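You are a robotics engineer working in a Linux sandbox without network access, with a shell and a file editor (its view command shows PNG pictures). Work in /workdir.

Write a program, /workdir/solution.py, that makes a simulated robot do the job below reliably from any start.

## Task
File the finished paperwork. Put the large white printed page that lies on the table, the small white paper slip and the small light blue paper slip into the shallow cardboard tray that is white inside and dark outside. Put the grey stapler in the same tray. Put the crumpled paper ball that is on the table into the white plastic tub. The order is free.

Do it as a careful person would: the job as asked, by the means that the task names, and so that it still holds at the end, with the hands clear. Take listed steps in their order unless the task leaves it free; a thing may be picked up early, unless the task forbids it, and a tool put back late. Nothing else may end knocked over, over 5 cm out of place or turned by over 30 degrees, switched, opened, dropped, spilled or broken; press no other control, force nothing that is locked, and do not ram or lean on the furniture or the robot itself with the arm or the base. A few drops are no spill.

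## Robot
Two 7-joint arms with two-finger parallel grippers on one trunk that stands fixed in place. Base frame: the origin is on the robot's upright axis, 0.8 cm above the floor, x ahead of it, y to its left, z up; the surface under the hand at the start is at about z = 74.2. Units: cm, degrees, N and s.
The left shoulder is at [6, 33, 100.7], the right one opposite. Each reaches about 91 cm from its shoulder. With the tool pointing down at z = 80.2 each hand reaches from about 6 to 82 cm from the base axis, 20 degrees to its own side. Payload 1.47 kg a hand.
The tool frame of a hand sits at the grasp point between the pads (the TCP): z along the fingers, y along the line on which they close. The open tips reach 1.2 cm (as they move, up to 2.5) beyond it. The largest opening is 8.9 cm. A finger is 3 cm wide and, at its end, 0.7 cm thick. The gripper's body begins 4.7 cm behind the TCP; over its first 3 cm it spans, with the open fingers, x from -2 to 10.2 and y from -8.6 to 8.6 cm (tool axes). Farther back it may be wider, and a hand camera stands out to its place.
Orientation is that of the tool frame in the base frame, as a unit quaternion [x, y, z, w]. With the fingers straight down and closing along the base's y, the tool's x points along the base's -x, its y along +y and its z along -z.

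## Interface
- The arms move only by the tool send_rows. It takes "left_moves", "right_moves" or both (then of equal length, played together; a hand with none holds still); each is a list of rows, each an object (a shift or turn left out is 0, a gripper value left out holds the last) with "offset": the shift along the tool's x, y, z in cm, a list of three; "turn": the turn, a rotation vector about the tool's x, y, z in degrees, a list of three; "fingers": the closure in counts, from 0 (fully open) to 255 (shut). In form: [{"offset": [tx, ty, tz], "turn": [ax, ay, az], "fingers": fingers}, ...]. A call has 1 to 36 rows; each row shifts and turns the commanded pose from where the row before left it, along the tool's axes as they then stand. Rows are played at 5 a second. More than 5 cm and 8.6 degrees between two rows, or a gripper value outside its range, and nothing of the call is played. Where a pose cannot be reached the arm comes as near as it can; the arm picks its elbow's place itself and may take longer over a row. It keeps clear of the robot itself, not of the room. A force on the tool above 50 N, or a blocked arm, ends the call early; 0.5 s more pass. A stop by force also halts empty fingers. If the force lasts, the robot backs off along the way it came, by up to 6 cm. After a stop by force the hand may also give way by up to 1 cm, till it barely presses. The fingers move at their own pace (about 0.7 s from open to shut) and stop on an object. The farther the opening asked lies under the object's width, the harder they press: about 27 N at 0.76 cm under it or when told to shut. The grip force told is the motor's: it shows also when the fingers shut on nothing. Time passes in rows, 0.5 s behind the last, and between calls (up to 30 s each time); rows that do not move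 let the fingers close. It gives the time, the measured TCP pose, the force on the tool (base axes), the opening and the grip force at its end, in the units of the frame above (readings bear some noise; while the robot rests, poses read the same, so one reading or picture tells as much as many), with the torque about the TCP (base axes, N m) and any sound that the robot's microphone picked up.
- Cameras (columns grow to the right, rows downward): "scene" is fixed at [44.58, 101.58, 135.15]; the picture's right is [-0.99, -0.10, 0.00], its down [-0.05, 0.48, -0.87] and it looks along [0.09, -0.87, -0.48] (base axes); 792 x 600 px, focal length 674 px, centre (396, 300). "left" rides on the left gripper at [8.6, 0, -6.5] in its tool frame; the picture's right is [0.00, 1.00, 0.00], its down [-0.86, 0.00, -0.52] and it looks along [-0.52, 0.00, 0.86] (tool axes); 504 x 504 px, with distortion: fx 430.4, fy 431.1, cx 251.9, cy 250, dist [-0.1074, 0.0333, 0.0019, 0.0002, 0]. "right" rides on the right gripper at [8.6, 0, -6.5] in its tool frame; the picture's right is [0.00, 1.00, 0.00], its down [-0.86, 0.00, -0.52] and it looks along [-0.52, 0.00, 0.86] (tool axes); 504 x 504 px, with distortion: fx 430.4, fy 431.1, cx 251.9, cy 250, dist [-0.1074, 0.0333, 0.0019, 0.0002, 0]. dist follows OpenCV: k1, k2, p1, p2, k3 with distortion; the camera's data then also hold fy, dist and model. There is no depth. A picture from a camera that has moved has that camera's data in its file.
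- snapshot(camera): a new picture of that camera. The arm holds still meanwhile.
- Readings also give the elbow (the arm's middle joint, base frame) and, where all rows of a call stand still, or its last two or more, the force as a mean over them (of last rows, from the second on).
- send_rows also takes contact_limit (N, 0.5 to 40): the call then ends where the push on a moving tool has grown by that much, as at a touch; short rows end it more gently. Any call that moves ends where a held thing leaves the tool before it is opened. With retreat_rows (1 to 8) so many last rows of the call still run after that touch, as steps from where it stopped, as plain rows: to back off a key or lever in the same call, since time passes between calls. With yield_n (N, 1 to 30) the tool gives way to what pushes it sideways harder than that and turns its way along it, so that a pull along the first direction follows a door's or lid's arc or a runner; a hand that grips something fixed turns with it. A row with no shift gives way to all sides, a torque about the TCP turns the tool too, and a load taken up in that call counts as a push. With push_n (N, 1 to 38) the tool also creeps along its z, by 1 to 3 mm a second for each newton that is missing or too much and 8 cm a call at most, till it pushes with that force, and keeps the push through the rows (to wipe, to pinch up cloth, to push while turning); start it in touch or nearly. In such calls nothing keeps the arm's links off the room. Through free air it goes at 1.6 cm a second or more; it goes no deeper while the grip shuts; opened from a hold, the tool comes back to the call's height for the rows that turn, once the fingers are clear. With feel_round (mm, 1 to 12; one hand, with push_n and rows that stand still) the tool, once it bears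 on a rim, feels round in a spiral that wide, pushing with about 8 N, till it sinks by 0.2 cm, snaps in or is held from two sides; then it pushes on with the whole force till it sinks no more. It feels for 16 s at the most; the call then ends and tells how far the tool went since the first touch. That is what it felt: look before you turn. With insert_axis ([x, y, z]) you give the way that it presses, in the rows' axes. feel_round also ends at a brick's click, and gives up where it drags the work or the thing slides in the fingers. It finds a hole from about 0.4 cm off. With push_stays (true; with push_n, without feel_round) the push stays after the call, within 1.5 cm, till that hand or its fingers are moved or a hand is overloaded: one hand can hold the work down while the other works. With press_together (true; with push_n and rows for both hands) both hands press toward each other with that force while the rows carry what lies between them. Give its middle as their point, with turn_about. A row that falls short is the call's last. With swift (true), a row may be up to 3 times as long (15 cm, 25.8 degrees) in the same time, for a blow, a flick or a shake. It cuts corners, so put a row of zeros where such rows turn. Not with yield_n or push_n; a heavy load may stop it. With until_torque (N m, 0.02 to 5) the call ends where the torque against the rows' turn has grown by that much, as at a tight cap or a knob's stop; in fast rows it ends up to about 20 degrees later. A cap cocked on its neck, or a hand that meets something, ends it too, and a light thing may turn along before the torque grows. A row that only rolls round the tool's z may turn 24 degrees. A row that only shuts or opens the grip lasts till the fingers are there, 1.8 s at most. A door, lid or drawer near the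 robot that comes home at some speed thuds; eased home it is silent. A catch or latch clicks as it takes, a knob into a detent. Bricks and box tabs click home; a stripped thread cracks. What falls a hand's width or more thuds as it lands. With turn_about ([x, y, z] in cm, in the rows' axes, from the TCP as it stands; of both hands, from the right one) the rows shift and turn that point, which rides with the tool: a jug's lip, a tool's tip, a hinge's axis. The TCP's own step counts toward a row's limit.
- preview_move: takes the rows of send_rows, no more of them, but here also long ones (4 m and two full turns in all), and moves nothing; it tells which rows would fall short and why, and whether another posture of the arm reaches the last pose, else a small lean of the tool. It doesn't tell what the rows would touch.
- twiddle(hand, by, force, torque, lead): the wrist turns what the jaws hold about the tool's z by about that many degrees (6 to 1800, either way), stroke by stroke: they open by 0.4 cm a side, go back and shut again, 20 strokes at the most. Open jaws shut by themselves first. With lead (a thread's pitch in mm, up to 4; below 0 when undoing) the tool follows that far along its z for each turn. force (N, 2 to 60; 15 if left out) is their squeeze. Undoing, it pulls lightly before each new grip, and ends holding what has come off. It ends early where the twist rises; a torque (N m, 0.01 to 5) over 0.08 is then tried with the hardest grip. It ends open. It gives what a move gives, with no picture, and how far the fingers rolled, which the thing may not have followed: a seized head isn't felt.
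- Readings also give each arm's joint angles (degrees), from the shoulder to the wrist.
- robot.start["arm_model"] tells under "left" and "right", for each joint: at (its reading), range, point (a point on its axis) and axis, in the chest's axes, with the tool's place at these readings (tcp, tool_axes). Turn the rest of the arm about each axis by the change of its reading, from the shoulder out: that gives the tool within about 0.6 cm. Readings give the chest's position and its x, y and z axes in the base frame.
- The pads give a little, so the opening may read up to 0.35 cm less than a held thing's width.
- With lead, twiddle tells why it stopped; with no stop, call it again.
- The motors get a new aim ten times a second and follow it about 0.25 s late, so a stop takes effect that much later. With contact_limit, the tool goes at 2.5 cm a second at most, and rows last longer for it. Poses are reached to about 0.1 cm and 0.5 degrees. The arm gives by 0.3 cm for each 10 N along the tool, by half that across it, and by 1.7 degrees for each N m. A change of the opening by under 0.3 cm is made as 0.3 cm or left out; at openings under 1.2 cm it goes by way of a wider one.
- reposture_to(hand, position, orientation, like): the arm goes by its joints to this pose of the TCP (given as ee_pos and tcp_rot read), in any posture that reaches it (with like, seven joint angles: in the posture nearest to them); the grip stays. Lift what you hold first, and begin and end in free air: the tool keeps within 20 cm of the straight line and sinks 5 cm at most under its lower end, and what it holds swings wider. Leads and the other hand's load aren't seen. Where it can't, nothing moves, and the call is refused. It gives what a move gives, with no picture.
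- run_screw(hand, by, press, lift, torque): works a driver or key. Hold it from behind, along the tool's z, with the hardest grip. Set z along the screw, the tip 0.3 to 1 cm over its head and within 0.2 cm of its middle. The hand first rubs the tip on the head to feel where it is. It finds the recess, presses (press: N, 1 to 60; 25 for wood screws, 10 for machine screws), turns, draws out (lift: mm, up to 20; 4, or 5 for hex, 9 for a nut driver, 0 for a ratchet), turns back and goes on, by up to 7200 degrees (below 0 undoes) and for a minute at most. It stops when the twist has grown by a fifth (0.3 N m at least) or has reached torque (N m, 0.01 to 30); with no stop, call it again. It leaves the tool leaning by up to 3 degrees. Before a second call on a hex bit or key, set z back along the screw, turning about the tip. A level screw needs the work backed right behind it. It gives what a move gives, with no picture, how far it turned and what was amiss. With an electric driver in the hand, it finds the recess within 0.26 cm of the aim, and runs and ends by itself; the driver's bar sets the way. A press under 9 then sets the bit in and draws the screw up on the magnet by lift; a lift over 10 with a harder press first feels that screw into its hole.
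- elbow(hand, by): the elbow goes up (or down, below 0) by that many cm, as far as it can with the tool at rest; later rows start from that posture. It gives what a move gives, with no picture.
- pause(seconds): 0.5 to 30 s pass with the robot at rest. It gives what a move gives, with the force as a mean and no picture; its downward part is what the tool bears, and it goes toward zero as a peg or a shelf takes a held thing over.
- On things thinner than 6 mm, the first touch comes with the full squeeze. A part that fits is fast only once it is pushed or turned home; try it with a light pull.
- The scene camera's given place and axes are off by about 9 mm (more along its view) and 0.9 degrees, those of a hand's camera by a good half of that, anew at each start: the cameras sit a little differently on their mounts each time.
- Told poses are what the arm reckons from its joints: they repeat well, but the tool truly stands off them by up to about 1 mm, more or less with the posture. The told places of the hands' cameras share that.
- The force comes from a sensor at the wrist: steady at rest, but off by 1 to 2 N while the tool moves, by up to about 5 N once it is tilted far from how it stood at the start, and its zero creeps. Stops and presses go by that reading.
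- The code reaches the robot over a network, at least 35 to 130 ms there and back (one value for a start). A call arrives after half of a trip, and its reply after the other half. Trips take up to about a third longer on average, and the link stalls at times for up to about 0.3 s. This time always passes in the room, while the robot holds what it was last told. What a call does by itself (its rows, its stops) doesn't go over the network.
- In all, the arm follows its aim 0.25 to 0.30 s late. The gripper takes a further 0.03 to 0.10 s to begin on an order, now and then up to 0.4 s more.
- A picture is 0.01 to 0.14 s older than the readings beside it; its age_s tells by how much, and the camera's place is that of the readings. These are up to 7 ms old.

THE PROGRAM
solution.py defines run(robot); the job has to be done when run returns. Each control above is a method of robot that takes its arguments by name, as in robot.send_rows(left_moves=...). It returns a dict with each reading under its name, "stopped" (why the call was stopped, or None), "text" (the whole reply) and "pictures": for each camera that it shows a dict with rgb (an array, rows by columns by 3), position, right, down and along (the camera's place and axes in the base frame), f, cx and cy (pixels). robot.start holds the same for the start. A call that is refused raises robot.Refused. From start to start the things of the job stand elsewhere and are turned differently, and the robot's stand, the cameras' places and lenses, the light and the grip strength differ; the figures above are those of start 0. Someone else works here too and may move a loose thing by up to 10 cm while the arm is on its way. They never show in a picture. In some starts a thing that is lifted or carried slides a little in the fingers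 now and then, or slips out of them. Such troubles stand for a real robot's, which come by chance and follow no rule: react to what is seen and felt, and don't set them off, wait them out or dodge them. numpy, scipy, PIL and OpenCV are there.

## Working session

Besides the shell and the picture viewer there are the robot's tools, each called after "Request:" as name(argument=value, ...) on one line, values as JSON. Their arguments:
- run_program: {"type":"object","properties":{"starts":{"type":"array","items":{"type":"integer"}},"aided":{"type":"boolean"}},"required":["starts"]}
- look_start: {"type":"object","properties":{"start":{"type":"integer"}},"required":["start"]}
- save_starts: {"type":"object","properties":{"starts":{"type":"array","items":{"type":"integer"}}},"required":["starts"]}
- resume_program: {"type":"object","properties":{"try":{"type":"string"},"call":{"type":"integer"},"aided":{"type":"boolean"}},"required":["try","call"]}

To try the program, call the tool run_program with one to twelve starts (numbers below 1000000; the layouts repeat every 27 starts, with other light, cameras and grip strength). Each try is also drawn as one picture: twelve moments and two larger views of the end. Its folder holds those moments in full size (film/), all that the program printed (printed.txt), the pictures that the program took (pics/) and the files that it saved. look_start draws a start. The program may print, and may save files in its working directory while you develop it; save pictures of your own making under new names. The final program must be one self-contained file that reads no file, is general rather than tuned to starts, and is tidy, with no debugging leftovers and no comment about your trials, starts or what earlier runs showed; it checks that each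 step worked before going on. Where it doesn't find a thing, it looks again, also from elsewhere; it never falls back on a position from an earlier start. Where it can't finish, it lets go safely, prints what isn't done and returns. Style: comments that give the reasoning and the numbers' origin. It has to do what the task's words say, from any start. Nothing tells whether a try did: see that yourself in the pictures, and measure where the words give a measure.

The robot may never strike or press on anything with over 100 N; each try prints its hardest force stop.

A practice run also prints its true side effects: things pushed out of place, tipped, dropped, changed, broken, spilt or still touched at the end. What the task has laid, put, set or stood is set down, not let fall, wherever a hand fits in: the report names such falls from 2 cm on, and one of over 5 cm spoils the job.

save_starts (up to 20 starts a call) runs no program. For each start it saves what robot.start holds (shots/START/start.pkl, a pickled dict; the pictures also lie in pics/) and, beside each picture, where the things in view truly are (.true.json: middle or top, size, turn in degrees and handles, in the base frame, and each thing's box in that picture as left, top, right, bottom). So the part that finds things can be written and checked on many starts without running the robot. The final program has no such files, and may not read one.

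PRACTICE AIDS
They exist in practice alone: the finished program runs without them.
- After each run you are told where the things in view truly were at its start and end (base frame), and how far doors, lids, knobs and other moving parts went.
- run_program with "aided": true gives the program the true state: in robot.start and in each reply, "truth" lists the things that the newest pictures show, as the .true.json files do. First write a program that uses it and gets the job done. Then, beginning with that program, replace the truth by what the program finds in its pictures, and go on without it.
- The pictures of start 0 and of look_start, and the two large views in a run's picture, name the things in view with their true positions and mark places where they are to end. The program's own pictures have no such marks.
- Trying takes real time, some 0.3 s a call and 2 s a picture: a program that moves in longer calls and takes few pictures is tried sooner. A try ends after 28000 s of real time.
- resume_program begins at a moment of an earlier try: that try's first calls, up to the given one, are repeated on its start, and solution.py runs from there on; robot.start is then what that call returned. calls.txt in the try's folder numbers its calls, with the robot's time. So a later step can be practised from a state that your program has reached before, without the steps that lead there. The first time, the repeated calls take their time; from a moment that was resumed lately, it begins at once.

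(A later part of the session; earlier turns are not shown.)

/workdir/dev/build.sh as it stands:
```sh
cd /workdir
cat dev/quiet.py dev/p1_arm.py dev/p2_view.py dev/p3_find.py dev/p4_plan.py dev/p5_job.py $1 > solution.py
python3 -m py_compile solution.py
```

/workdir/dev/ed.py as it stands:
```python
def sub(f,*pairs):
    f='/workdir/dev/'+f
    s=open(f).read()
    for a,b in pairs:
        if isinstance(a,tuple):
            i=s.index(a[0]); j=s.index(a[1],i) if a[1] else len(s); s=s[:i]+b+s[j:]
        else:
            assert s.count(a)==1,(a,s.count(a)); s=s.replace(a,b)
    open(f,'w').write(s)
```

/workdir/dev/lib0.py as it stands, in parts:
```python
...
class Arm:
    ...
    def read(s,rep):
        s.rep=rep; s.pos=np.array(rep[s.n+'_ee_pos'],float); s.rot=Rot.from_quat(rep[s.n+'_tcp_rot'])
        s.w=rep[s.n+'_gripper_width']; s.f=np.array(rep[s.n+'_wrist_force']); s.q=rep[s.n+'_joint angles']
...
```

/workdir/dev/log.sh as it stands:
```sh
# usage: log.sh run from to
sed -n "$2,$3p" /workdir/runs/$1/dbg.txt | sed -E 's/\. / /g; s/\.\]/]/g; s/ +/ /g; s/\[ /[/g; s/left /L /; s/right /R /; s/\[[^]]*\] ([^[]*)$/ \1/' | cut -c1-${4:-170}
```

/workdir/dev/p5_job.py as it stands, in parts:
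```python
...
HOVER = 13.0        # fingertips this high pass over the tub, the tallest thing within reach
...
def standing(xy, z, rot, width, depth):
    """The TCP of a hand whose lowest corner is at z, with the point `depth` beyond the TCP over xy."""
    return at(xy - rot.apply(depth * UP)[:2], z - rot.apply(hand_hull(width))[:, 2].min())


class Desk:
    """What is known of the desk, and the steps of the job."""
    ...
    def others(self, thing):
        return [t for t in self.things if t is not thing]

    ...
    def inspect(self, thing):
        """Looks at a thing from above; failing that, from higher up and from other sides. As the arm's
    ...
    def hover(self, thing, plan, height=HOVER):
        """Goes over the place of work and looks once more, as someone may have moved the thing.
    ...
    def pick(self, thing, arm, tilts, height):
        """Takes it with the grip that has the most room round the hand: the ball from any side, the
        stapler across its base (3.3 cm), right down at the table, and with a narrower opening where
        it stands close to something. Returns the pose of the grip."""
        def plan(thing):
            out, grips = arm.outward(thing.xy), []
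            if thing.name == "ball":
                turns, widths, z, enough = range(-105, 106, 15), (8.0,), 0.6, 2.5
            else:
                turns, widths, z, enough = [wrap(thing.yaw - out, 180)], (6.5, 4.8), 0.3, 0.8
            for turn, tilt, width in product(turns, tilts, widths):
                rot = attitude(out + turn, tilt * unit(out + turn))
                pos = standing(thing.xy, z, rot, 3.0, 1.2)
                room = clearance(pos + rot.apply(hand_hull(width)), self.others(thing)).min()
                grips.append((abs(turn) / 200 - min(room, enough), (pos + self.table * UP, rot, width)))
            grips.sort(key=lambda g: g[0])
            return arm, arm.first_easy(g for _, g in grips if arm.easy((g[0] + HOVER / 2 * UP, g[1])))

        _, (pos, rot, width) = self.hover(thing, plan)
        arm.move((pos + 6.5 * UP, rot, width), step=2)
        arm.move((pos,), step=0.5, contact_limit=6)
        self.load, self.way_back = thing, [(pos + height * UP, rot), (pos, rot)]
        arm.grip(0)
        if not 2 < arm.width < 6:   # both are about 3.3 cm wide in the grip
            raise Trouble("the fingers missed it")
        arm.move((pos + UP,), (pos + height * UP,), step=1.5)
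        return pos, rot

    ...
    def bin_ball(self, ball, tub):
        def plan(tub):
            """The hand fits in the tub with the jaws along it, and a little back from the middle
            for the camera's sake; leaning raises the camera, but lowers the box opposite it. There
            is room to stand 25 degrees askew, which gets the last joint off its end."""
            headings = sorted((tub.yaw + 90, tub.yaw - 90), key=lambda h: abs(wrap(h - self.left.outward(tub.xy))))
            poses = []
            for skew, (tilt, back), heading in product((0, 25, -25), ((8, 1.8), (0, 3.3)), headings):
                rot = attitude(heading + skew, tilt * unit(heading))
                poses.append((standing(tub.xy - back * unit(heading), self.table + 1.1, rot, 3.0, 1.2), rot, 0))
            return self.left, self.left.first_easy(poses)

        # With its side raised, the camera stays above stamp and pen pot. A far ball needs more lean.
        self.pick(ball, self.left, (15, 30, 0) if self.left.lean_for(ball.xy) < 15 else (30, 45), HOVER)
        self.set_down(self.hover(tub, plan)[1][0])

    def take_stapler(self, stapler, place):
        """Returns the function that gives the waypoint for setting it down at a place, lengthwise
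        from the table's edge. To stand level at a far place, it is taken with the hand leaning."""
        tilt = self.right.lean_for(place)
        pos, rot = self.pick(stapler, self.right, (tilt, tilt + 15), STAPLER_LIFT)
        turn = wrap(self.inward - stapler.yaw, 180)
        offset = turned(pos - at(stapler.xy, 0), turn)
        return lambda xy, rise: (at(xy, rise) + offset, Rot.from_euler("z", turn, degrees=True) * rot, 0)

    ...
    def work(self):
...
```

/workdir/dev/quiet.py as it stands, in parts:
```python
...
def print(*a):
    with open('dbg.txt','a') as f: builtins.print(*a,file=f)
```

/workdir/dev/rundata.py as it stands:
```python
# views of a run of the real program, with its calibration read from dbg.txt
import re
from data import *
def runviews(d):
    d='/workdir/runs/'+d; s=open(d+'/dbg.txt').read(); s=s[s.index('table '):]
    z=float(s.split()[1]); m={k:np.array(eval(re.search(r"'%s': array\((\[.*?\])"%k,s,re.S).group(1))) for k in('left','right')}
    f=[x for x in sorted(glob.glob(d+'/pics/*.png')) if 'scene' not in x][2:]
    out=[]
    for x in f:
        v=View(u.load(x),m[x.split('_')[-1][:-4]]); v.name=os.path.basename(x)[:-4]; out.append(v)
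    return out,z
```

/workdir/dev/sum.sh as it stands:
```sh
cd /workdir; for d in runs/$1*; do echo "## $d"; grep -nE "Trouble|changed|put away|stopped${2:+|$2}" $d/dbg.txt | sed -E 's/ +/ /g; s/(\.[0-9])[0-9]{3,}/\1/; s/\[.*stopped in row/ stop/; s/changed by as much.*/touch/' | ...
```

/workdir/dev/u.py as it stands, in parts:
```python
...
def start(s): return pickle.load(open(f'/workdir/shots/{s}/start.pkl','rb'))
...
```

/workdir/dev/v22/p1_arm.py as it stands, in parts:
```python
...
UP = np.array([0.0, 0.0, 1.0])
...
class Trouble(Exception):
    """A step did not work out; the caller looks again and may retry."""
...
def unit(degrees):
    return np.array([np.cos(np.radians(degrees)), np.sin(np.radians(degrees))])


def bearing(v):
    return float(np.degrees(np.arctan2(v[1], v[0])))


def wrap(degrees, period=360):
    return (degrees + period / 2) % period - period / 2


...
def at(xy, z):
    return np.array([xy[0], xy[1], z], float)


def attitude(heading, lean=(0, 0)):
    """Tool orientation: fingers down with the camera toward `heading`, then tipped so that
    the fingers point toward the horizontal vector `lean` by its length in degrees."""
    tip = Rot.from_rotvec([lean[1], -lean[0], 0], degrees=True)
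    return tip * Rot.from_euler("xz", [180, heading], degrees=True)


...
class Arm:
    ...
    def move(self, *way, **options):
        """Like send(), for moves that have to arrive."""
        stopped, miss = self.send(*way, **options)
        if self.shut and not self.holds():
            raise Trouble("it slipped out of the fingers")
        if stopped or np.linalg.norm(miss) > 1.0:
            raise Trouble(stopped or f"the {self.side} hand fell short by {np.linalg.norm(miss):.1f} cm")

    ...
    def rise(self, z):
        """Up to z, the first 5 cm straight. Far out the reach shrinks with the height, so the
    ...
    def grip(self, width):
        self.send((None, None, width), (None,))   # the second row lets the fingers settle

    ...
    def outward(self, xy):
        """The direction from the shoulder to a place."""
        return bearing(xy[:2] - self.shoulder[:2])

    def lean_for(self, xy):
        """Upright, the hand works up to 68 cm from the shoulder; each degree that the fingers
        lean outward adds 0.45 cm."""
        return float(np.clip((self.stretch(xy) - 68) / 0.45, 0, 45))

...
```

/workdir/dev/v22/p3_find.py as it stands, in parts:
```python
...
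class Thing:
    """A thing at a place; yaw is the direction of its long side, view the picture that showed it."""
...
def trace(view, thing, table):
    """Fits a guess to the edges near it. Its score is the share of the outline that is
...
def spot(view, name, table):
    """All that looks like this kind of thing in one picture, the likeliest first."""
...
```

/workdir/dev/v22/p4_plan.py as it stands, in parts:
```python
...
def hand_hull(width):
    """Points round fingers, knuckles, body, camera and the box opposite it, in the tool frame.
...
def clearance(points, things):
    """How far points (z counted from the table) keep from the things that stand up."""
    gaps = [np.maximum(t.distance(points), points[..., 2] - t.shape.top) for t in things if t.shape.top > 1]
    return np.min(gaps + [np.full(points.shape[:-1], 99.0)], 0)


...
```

View /tmp/m.png

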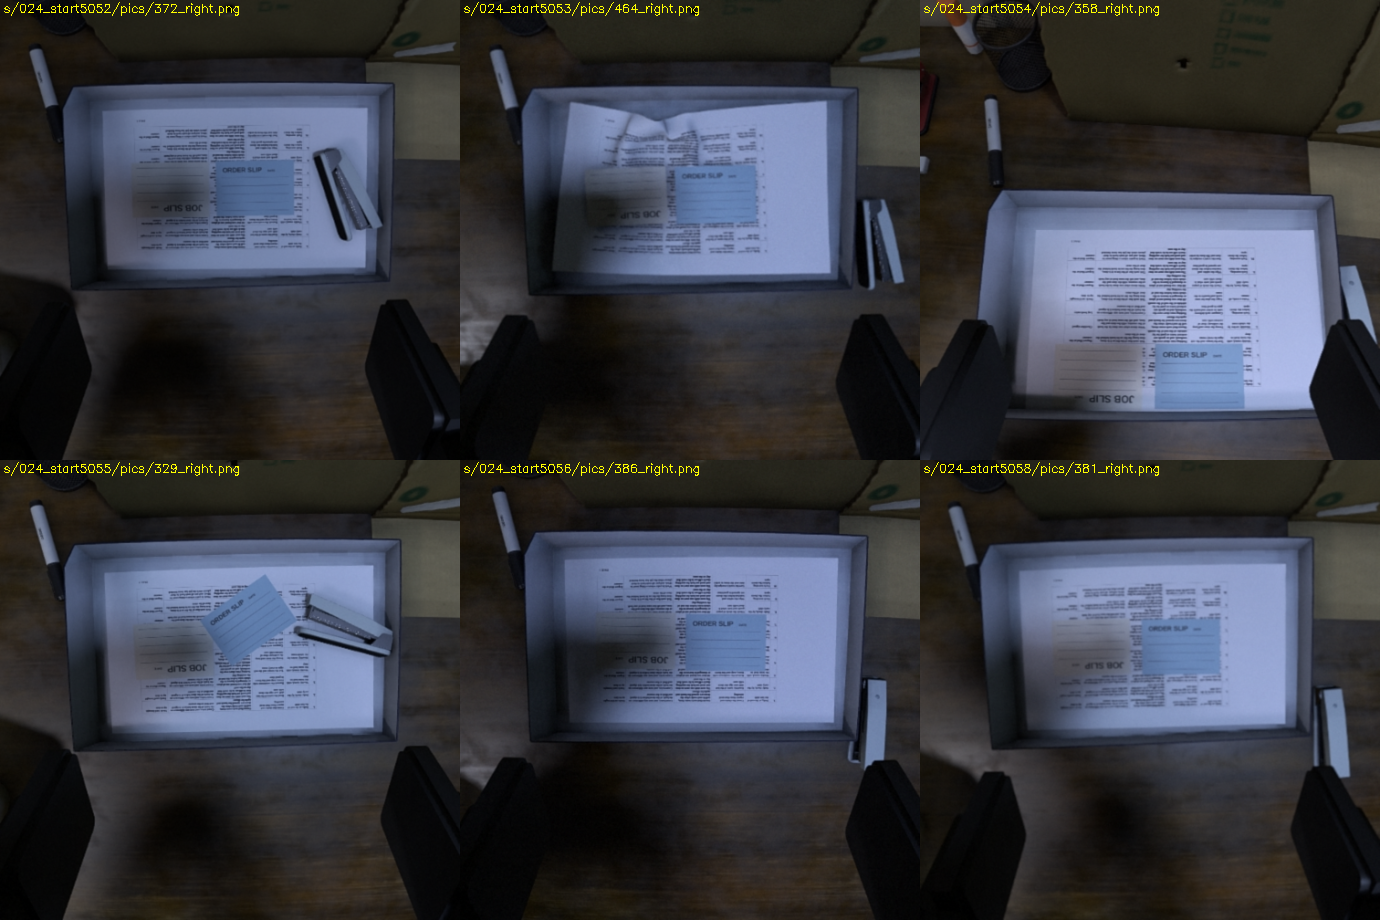

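```bash
cd /workdir/dev && sh log.sh 024_start5053 40 96 105 | grep -v "seen ball.* 0\.[45][0-9]*$" | cut -c1-105 | sed -E 's/\] \[[-0-9 ]*\] *$/]/' | head -60; grep -A1 "seen stapler" ../runs/017_start222/dbg.txt | grep seen | tail -4
```

```text
 L 72.2 [48.99 21.55 96.04] [-5 12 -2] 2.0 [0.3 0.1 0 ]
 L 73.2 [49.01 21.55 96.02] [-5 12 -2] 2.0 [0.3 0.1 0.2]
 L 75.3 [31.58 23.21 117.37] [-21 24 -9] 8.83 [0.3 -0.3 -0.2]
 seen tub 36.56 21.39 94.3 0.99
 changed 0.0864
===== ball
 L 77.4 [44.94 22.79 95.25] [-15 24 -7] 8.83 [-0.4 -0.6 0.1]
 seen ball 46.64 15.71 0.0 0.67
 L 80.1 [47.21 17.08 119.33] [55 14 21] 8.83 [0 0.4 0 ]
 L 82.0 [47.02 17.11 119.4 ] [55 14 20] 8.83 [-0.2 0 0.4]
 L 86.9 [49.57 26.64 119.38] [-85 2 -25] 8.83 [0 -0.4 0.2]
 L 88.4 [49.53 26.7 119.35] [-85 2 -25] 8.83 [0 -0.4 -0.1]
 L 91.5 [58.82 23.34 91.04] [-10 14 -3] 8.83 [-0.1 -0.1 0.4]
 L 95.3 [46.02 39.2 122.4 ] [96 3 -29] 8.83 [0.3 -0.5 0 ]
 R 101.1 [43.71 -23.68 118.45] [100 -5 31] 8.88 [-0.4 0.4 0.4]
 R 104.5 [42.24 -23.73 102.82] [10 -0 -0] 8.88 [-0.3 0.4 0.1]
 R 106.1 [42.24 -23.74 102.74] [10 0 0] 8.88 [-0.3 0 0.1]
 R 108.3 [61.13 -12.71 119.67] [5 31 3] 8.88 [-0.2 0.2 0.1]
 R 110.2 [58.88 -31.22 119.51] [-5 31 -3] 8.88 [-0.2 0.2 0.3]
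 R 113.3 [39.96 -48.72 117.48] [-90 0 -25] 8.88 [-0.2 0 0.2]
 R 115.5 [45.07 -24.73 121.21] [-90 -0 27] 8.88 [-0.2 0.2 0 ]
 L 118.0 [37.08 26.45 118.47] [60 16 27] 8.83 [-0.1 0.2 -0.1]
 L 119.6 [37.07 26.46 118.54] [60 16 27] 8.83 [-0.3 0.4 0 ]
 L 122.6 [50.34 13.18 105.27] [-20 5 -2] 8.83 [-0.1 0 0.5]
 L 125.4 [47.99 12.41 114.64] [-90 -0 -31] 8.83 [0 -0.5 0.3]
 L 127.0 [47.98 12.45 114.53] [-90 -0 -31] 8.83 [-0.1 -0.3 0.4]
 L 129.8 [55.91 20.49 114.67] [-15 30 -8] 8.83 [0.1 0 0.3]
survey page [39.1 -25.2] 94 0.98; tray [71.9 -18.7] 94 0.90; slip [41.2 1.1] 2 1.00; slip [66.6 9 ] 95 1.
 L 135.3 [41.51 18.35 95.22] [-22 23 -9] 8.83 [-0.2 -0.1 0.6]
 L 138.0 [42.95 12.47 119.38] [48 17 19] 8.83 [-0.1 0.3 -0.1]
 L 140.1 [42.86 12.38 119.26] [48 17 19] 8.83 [-0.2 0.1 0.2]
 L 144.9 [46.62 21.65 119.41] [-93 -1 -25] 8.83 [0 -0.6 0.4]
 L 146.6 [46.63 21.55 119.35] [-93 -1 -25] 8.83 [0 -0.4 0.2]
 L 149.5 [50.28 13.25 105.17] [-20 5 -1] 8.83 [0.1 -0.3 0.5]
 seen ball 46.39 16.26 -0.0 0.89
 L 151.0 [46.38 16.24 90.9 ] [7 -0 -0] 8.83 [-0.2 -0.1 0.4]
 seen ball 46.4 16.32 -0.0 0.8
 L 152.8 [46.39 16.32 84.29] [7 0 -0] 7.95 [-0.2 -0.1 0.5] [5 5 17 134 -2 41 31]  stopped in row 4 (left 
Trouble with the ball: stopped in row 4 (L hand): the held thing left the tool; the commanded pose is now
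 L 153.3 [46.43 16.32 84.97] [7 0 -0] 7.95 [-0.3 0.1 0.2] [5 4 17 134 -2 42 31]  stopped in row 1 (left h
 L 154.7 [46.39 16.33 90.75] [7 0 -0] 7.95 [-0.3 -0.1 -0.1]
 L 157.0 [31.66 23.28 117.36] [-21 23 -9] 8.83 [-0.3 -0.2 0 ]
 seen tub 31.65 21.03 92.8 0.97
 changed 0.0576
===== ball
   seen stapler 53.36 -39.9 5.6 0.95
   seen stapler 52.94 -39.96 5.7 0.75
   seen stapler 52.11 -40.0 5.7 0.95
   seen stapler 52.6 -39.95 6.0 0.74
```

```bash
cd /workdir/dev && cat > /tmp/e.py <<'E'
from ed import sub
sub('p5_job.py',
(('''        """Takes it with the grip that has''','''            grips.sort('''),
'''        """Takes it with the grip that has the most room round the hand: the ball from any side, the
        stapler across its base, right down at the table. Returns the pose of the grip."""
        def plan(thing):
            ball, out, grips = thing.name == "ball", arm.outward(thing.xy), []
            if not ball and self.cramped(thing):
                raise Trouble("there is no room for a finger beside it")
            turns, width, z = (range(-105, 106, 15), 8.0, 0.6) if ball else ([wrap(thing.yaw - out, 180)], 6.5, 0.3)
            for turn, tilt in product(turns, tilts):
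                rot = attitude(out + turn, tilt * unit(out + turn))
                pos = standing(thing.xy, z, rot, 3.0, 1.2)
                room = clearance(pos + rot.apply(hand_hull(width)), self.others(thing)).min()
                # Tilted back, the camera comes down among the desk's clutter: that is for tight places only.
                cost = abs(turn) / 200 - min(room, 2.5 if tilt >= 0 else 0)
                grips.append((cost, (pos + self.table * UP, rot, width)))
'''),
('(15, 30, 0) if self.left','(15, 30, 0, -15, -28) if self.left'),
('''    def take_stapler(self, stapler, place):
''','''    def cramped(self, stapler, shift=0):
        """Whether something stands within 5.2 cm of its middle, where the open fingers have to go."""
        return clearance(at(stapler.xy + shift, 0), self.others(stapler)) < 5.2

    def push_free(self, stapler):
        """Nearly shut, the fingers are no wider than the stapler: they go down 3 cm behind it, and
        push it lengthwise toward the robot till it has room, and 2 cm more."""
        def plan(stapler):
            out = self.right.outward(stapler.xy)
            axis = unit(out + wrap(stapler.yaw - out, 180))
            behind = stapler.xy + (stapler.shape.length / 2 + 3) * axis
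            push = next((-d * axis for d in range(2, 25) if not self.cramped(stapler, (2 - d) * axis)), None)
            if push is None or clearance(at(behind, 0), self.others(stapler)) < 1.3:
                raise Trouble("it can't be pushed free")
            rot = attitude(bearing(axis), self.right.lean_for(behind) * axis)
            return self.right, (standing(behind, self.table + 0.6, rot, 0.8, 2.5), rot, 0.8), push, -1.5 * axis

        arm, (pos, rot, width), push, gap = self.hover(stapler, plan)
        arm.move((pos + 6.5 * UP, rot, width), step=2)
        arm.move((pos,), (pos + at(gap + push, 0),), step=0.5, contact_limit=6)
        stapler.xy = stapler.xy + push
        arm.move((pos + at(push, 0),), step=1)
        arm.rise(self.table + HOVER + 3)
        if not self.inspect(stapler):
            raise Trouble("it did not follow the fingers")

    def take_stapler(self, stapler, place):
'''),
('''        tilt = self.right.lean_for(place)
''','''        if self.cramped(stapler):
            self.push_free(stapler)
        tilt = self.right.lean_for(place)
'''))
E
python3 - <<'E'
import sys; sys.path.insert(0,'.'); exec(open('/tmp/e.py').read())
E
cat > x_only.py <<'E'


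def run(robot):
    d=Desk(robot); d.todo=['stapler'] if robot.start['clock']>200 else ['ball']; d.work()
E
sh build.sh dev/x_only.py
for n in 5054 5056 5058; do t=$(grep -A5 "Trouble with the stapler: it slipped" ../runs/024_start$n/dbg.txt | sed -n 5p | awk '{print $2}'); echo $n $t; awk -v t=$t '$2>t-2.5 && $2<t+0.6' ../runs/024_start$n/calls.txt | cut -c1-80; done;  awk '$2>73 && $2<76' ../runs/024_start5053/calls.txt | cut -c1-80
cat > /tmp/b.py <<'E'
import sys; sys.path.insert(0,'/workdir/dev')
from rundata import *
import builtins
for run,b in (('023_start5050',Thing('tub',(37.6,17),171)),):
  V,z=runviews(run)
  for v in V[11:16]: t=trace(v,b,z); builtins.print(v.name,t.xy,round(t.score,2),[(s.xy.round(1),round(s.score,2)) for s in spot(v,'tub',z)])
E
python3 /tmp/b.py
```

```text
5054 582.0
285 582.0 s send_rows
286 582.0 s snapshot
5056 623.5
287 623.5 s send_rows
288 623.5 s snapshot
5058 595.9
282 595.9 s send_rows
283 596.0 s snapshot
43 73.2 s send_rows
44 75.3 s send_rows
45 75.4 s snapshot
036_left [37.54 17.02] 1.0 [(array([37.5, 17. ]), np.float64(1.0))]
038_left [37.64 17.04] 0.2 []
040_left [37.78 16.95] 0.16 []
049_right [37.27 17.51] 0.05 [(array([36.9, 22. ]), np.float64(0.87)), (array([78.7, 24.9]), np.float64(0.45)), (array([53.3, 20.6]), np.float64(0.4))]
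051_right [37.18 16.68] 0.05 [(array([36.9, 21.9]), np.float64(0.9)), (array([78.7, 24.9]), np.float64(0.43))]
```

Request:
resume_program(try="024_start5054", call=285, aided=true)

```text
start 5054: the program ran to its end; ended at 728 s after 101 calls; force stops 0; side effects: stapler was dropped, not set down; stapler was let fall 8 cm into its place; picture: runs/025_start5054/film.png
truly, at the start (base frame, cm): first printed page middle [38.9, -26.8, 74.9], its own corners [[52.0, -10.6, 74.9], [30.6, -7.7, 74.9], [25.9, -43.0, 75.3], [47.3, -45.9, 75.1]], 100% lying open; cardboard tray top [71.8, -27.7, 75.2], turned 173.0 degrees; loose job slip middle [46.0, -1.5, 75.0], its own corners [[40.3, -4.3, 74.9], [50.7, -6.0, 74.9], [51.8, 1.4, 74.9], [41.4, 3.0, 75.0]], 100% lying open; loose order slip middle [72.6, 1.3, 75.0], its own corners [[69.4, 6.9, 74.9], [68.4, -3.5, 74.9], [75.7, -4.3, 74.9], [76.8, 6.2, 74.9]], 100% lying open; stapler middle [46.5, -53.9, 75.7], turned -97.0 degrees; paper ball middle [72.4, 13.6, 77.0], turned -119.0 degrees; white tub middle [43.6, 27.6, 79.9], turned -146.0 degrees
truly, at the end (base frame, cm): first printed page middle [71.7, -27.6, 75.3], its own corners [[84.4, -11.1, 75.1], [62.9, -8.7, 75.1], [59.1, -44.1, 75.8], [80.5, -46.4, 75.6]], 100% lying open; cardboard tray top [72.1, -27.5, 75.2], turned 174.0 degrees; loose job slip middle [72.8, -18.7, 75.3], its own corners [[75.9, -24.4, 75.3], [77.1, -13.9, 75.2], [69.8, -13.1, 75.2], [68.5, -23.5, 75.3]], 100% lying open; loose order slip middle [71.3, -30.6, 75.4], its own corners [[68.1, -25.0, 75.3], [67.1, -35.4, 75.4], [74.5, -36.1, 75.4], [75.5, -25.7, 75.3]], 100% lying open; stapler middle [60.8, -48.2, 75.7], turned -93.0 degrees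; paper ball middle [42.6, 29.3, 77.3], turned 175.0 degrees; white tub middle [43.6, 27.6, 79.9], turned -146.0 degrees
truly, parts that move: stapler arm turns from 0 (shut) to 5 (open) degrees: -0 at the start, -0 to -0 on the way, -0 at the end; staple carrier turns from 0 (shut) to 10 (open) degrees: -0 at the start, -0 to -0 on the way, -0 at the end; punch lever turns from 0 (shut) to 17 (open) degrees: -0 at the start, -0 to -0 on the way, -0 at the end; punch pins slides from 0 (shut) to 9 (open) mm: -0 at the start, -0 to -0 on the way, -0 at the end; ink pad lid turns from 0 (shut) to 178 (open) degrees: 178 at the start, 178 to 178 on the way, 178 at the end; staple magazine slides from 0 (shut) to 60 (open) mm: 0 at the start, 0 to 0 on the way, 0 at the end
```

Request:
resume_program(try="024_start5056", call=287, aided=true)

```text
start 5056: the program ran to its end; ended at 724 s after 58 calls; force stops 0; side effects: none; picture: runs/026_start5056/film.png
truly, at the start (base frame, cm): first printed page middle [35.5, -24.3, 75.0], its own corners [[45.6, -6.0, 75.0], [24.0, -6.9, 75.0], [25.4, -42.5, 75.3], [47.0, -41.6, 75.1]], 100% lying open; cardboard tray top [68.0, -19.5, 75.3], turned -177.0 degrees; loose job slip middle [38.1, 1.9, 75.0], its own corners [[32.9, -1.9, 75.0], [43.4, -1.7, 75.0], [43.3, 5.7, 75.0], [32.8, 5.5, 75.0]], 100% lying open; loose order slip middle [63.8, 9.3, 75.0], its own corners [[59.7, 14.2, 75.0], [60.4, 3.8, 75.0], [67.8, 4.3, 75.0], [67.1, 14.8, 75.0]], 100% lying open; stapler middle [47.6, -49.7, 75.7], turned -87.0 degrees; paper ball middle [64.2, 21.2, 77.0], turned 35.0 degrees; white tub middle [31.1, 27.6, 79.9], turned -21.0 degrees; rubber stamp middle [51.4, 44.7, 78.8], turned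 -97.0 degrees; slip pad middle [63.9, 35.3, 75.3], turned -82.0 degrees
truly, at the end (base frame, cm): first printed page middle [68.0, -19.6, 75.3], its own corners [[77.7, -1.2, 75.2], [56.2, -2.4, 75.2], [58.2, -37.9, 75.8], [79.8, -36.7, 75.6]], 100% lying open; cardboard tray top [68.0, -19.5, 75.3], turned -177.0 degrees; loose job slip middle [67.6, -11.0, 75.3], its own corners [[71.5, -16.1, 75.3], [71.1, -5.6, 75.2], [63.7, -5.9, 75.2], [64.1, -16.4, 75.3]], 100% lying open; loose order slip middle [68.0, -22.8, 75.4], its own corners [[64.0, -17.8, 75.3], [64.5, -28.2, 75.4], [71.9, -27.9, 75.4], [71.4, -17.4, 75.3]], 100% lying open; stapler middle [68.4, -32.7, 76.2], turned -88.0 degrees; white tub middle [31.1, 27.6, 80.0], turned -21.0 degrees
truly, parts that move: stapler arm turns from 0 (shut) to 5 (open) degrees: -0 at the start, -0 to -0 on the way, -0 at the end; staple carrier turns from 0 (shut) to 10 (open) degrees: -0 at the start, -0 to -0 on the way, -0 at the end; staple magazine slides from 0 (shut) to 60 (open) mm: 0 at the start, 0 to 0 on the way, -0 at the end; punch lever turns from 0 (shut) to 17 (open) degrees: -0 at the start, -0 to -0 on the way, -0 at the end; punch pins slides from 0 (shut) to 9 (open) mm: -0 at the start, -0 to -0 on the way, -0 at the end; ink pad lid turns from 0 (shut) to 178 (open) degrees: 178 at the start, 178 to 178 on the way, 178 at the end
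```

Request:
resume_program(try="024_start5053", call=44, aided=true)

```text
start 5053: the program ran to its end; ended at 173 s after 56 calls; force stops 0; side effects: none; picture: runs/027_start5053/film.png
truly, at the start (base frame, cm): first printed page middle [39.1, -25.1, 74.8], its own corners [[48.8, -6.6, 74.8], [27.2, -8.0, 74.8], [29.5, -43.5, 75.1], [51.1, -42.2, 74.9]], 100% lying open; cardboard tray top [71.6, -19.6, 75.1], turned -176.0 degrees; loose job slip middle [41.1, 1.1, 74.8], its own corners [[36.0, -2.8, 74.8], [46.5, -2.3, 74.8], [46.2, 5.0, 74.8], [35.7, 4.6, 74.8]], 100% lying open; loose order slip middle [66.6, 9.1, 74.8], its own corners [[62.4, 14.0, 74.8], [63.4, 3.5, 74.8], [70.8, 4.2, 74.8], [69.8, 14.7, 74.8]], 100% lying open; stapler middle [51.9, -50.2, 75.5], turned -86.0 degrees; paper ball middle [59.1, 23.3, 76.8], turned 8.0 degrees; white tub middle [36.6, 21.4, 79.7], turned -86.0 degrees; rubber stamp middle [53.4, 44.2, 78.6], turned -96.0 degrees; stapler arm middle [51.8, -50.2, 78.7], turned to -0.0 degrees (shut 0.0, open 5.0); slip pad middle [66.1, 35.1, 75.1], turned -81.0 degrees; staple carrier middle [51.9, -50.2, 77.5], turned to -0.0 degrees (shut 0.0, open 10.0); cardboard tray middle [71.8, -18.7, 77.2], turned -176.0 degrees
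truly, at the end (base frame, cm): first printed page middle [39.1, -25.1, 74.8], its own corners [[48.8, -6.6, 74.8], [27.2, -8.0, 74.8], [29.5, -43.5, 75.1], [51.1, -42.2, 74.9]], 100% lying open; cardboard tray top [71.6, -19.6, 75.1], turned -176.0 degrees; loose job slip middle [41.1, 1.1, 74.8], its own corners [[36.0, -2.8, 74.8], [46.5, -2.3, 74.8], [46.2, 5.0, 74.8], [35.7, 4.6, 74.8]], 100% lying open; loose order slip middle [66.6, 9.1, 74.8], its own corners [[62.4, 14.0, 74.8], [63.4, 3.5, 74.8], [70.8, 4.2, 74.8], [69.8, 14.7, 74.8]], 100% lying open; stapler middle [51.9, -50.2, 75.5], turned -86.0 degrees; paper ball middle [32.9, 21.1, 77.1], turned -115.0 degrees; white tub middle [34.0, 20.8, 79.8], turned -84.0 degrees
truly, parts that move: stapler arm turns from 0 (shut) to 5 (open) degrees: -0 at the start, -0 to -0 on the way, -0 at the end; staple carrier turns from 0 (shut) to 10 (open) degrees: -0 at the start, -0 to -0 on the way, -0 at the end; punch lever turns from 0 (shut) to 17 (open) degrees: -0 at the start, -0 to -0 on the way, -0 at the end; ink pad lid turns from 0 (shut) to 178 (open) degrees: 178 at the start, 178 to 178 on the way, 178 at the end; punch pins slides from 0 (shut) to 9 (open) mm: -0 at the start, -0 to -0 on the way, -0 at the end
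```

```bash
cd /workdir; ls dev; sh dev/sum.sh 025; sh dev/sum.sh 027; wc -l dev/p*.py
```

```text
build.sh
cal.pkl
data.py
e1.py
e2.py
e3.py
e4.py
e5.py
e6.py
ed.py
fake.py
final.sh
kin.py
lib0.py
log.sh
m0.jpg
m1.jpg
m2.jpg
mont.py
o.jpg
p1_arm.py
p2_view.py
p3_find.py
p4_plan.py
p5_job.py
pick.py
quiet.py
rundata.py
sum.py
sum.sh
t_cal.py
t_cal2.py
t_d.py
t_e.py
t_find.py
t_find2.py
t_gate.py
t_ver0.py
t_ver1.py
u.py
v15
v22
x1.py
x_drop.py
x_move.py
x_only.py
## runs/025_start5054
31: right 636.7  stop 9 (right hand): the force on the tool touch|32:Trouble with the stapler: stopped in row 9 (right hand): the force on the tool touch|37: changed 0.2|46: right 653.2  stop 6 (right hand): the force on the tool touch|47:Trouble with the stapler: stopped in row 6 (right hand): the force on the tool touch|52: changed 0.4|61: right 669.3  stop 9 (right hand): the force on the tool touch|62:Trouble with the stapler: stopped in row 9 (right hand): the force on the tool touch|67: changed 0.8|76: right 685.9  stop 9 (right hand): the force on the tool touch|77:Trouble with the stapler: stopped in row 9 (right hand): the force on the tool touch|82: changed 0.0|91: right 702.6  stop 9 (right hand): the force on the tool touch|92:Trouble with the stapler: stopped in row 9 (right hand): the force on the tool touch|97: changed 0.9|107: right 718.5  stop 9 (right hand): the force on the tool touch|108:Trouble with the stapler: stopped in row 9 (right hand): the force on the tool touch|113: changed 1.6|115:Not put away: stapler|
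## runs/027_start5053
53: left 163.2  stop 33 (left hand): the force on the tool touch|58: changed 26.0|60:All is put away.|
  232 dev/p1_arm.py
  111 dev/p2_view.py
  178 dev/p3_find.py
   67 dev/p4_plan.py
  531 dev/p5_job.py
    6 dev/pick.py
 1125 total
```

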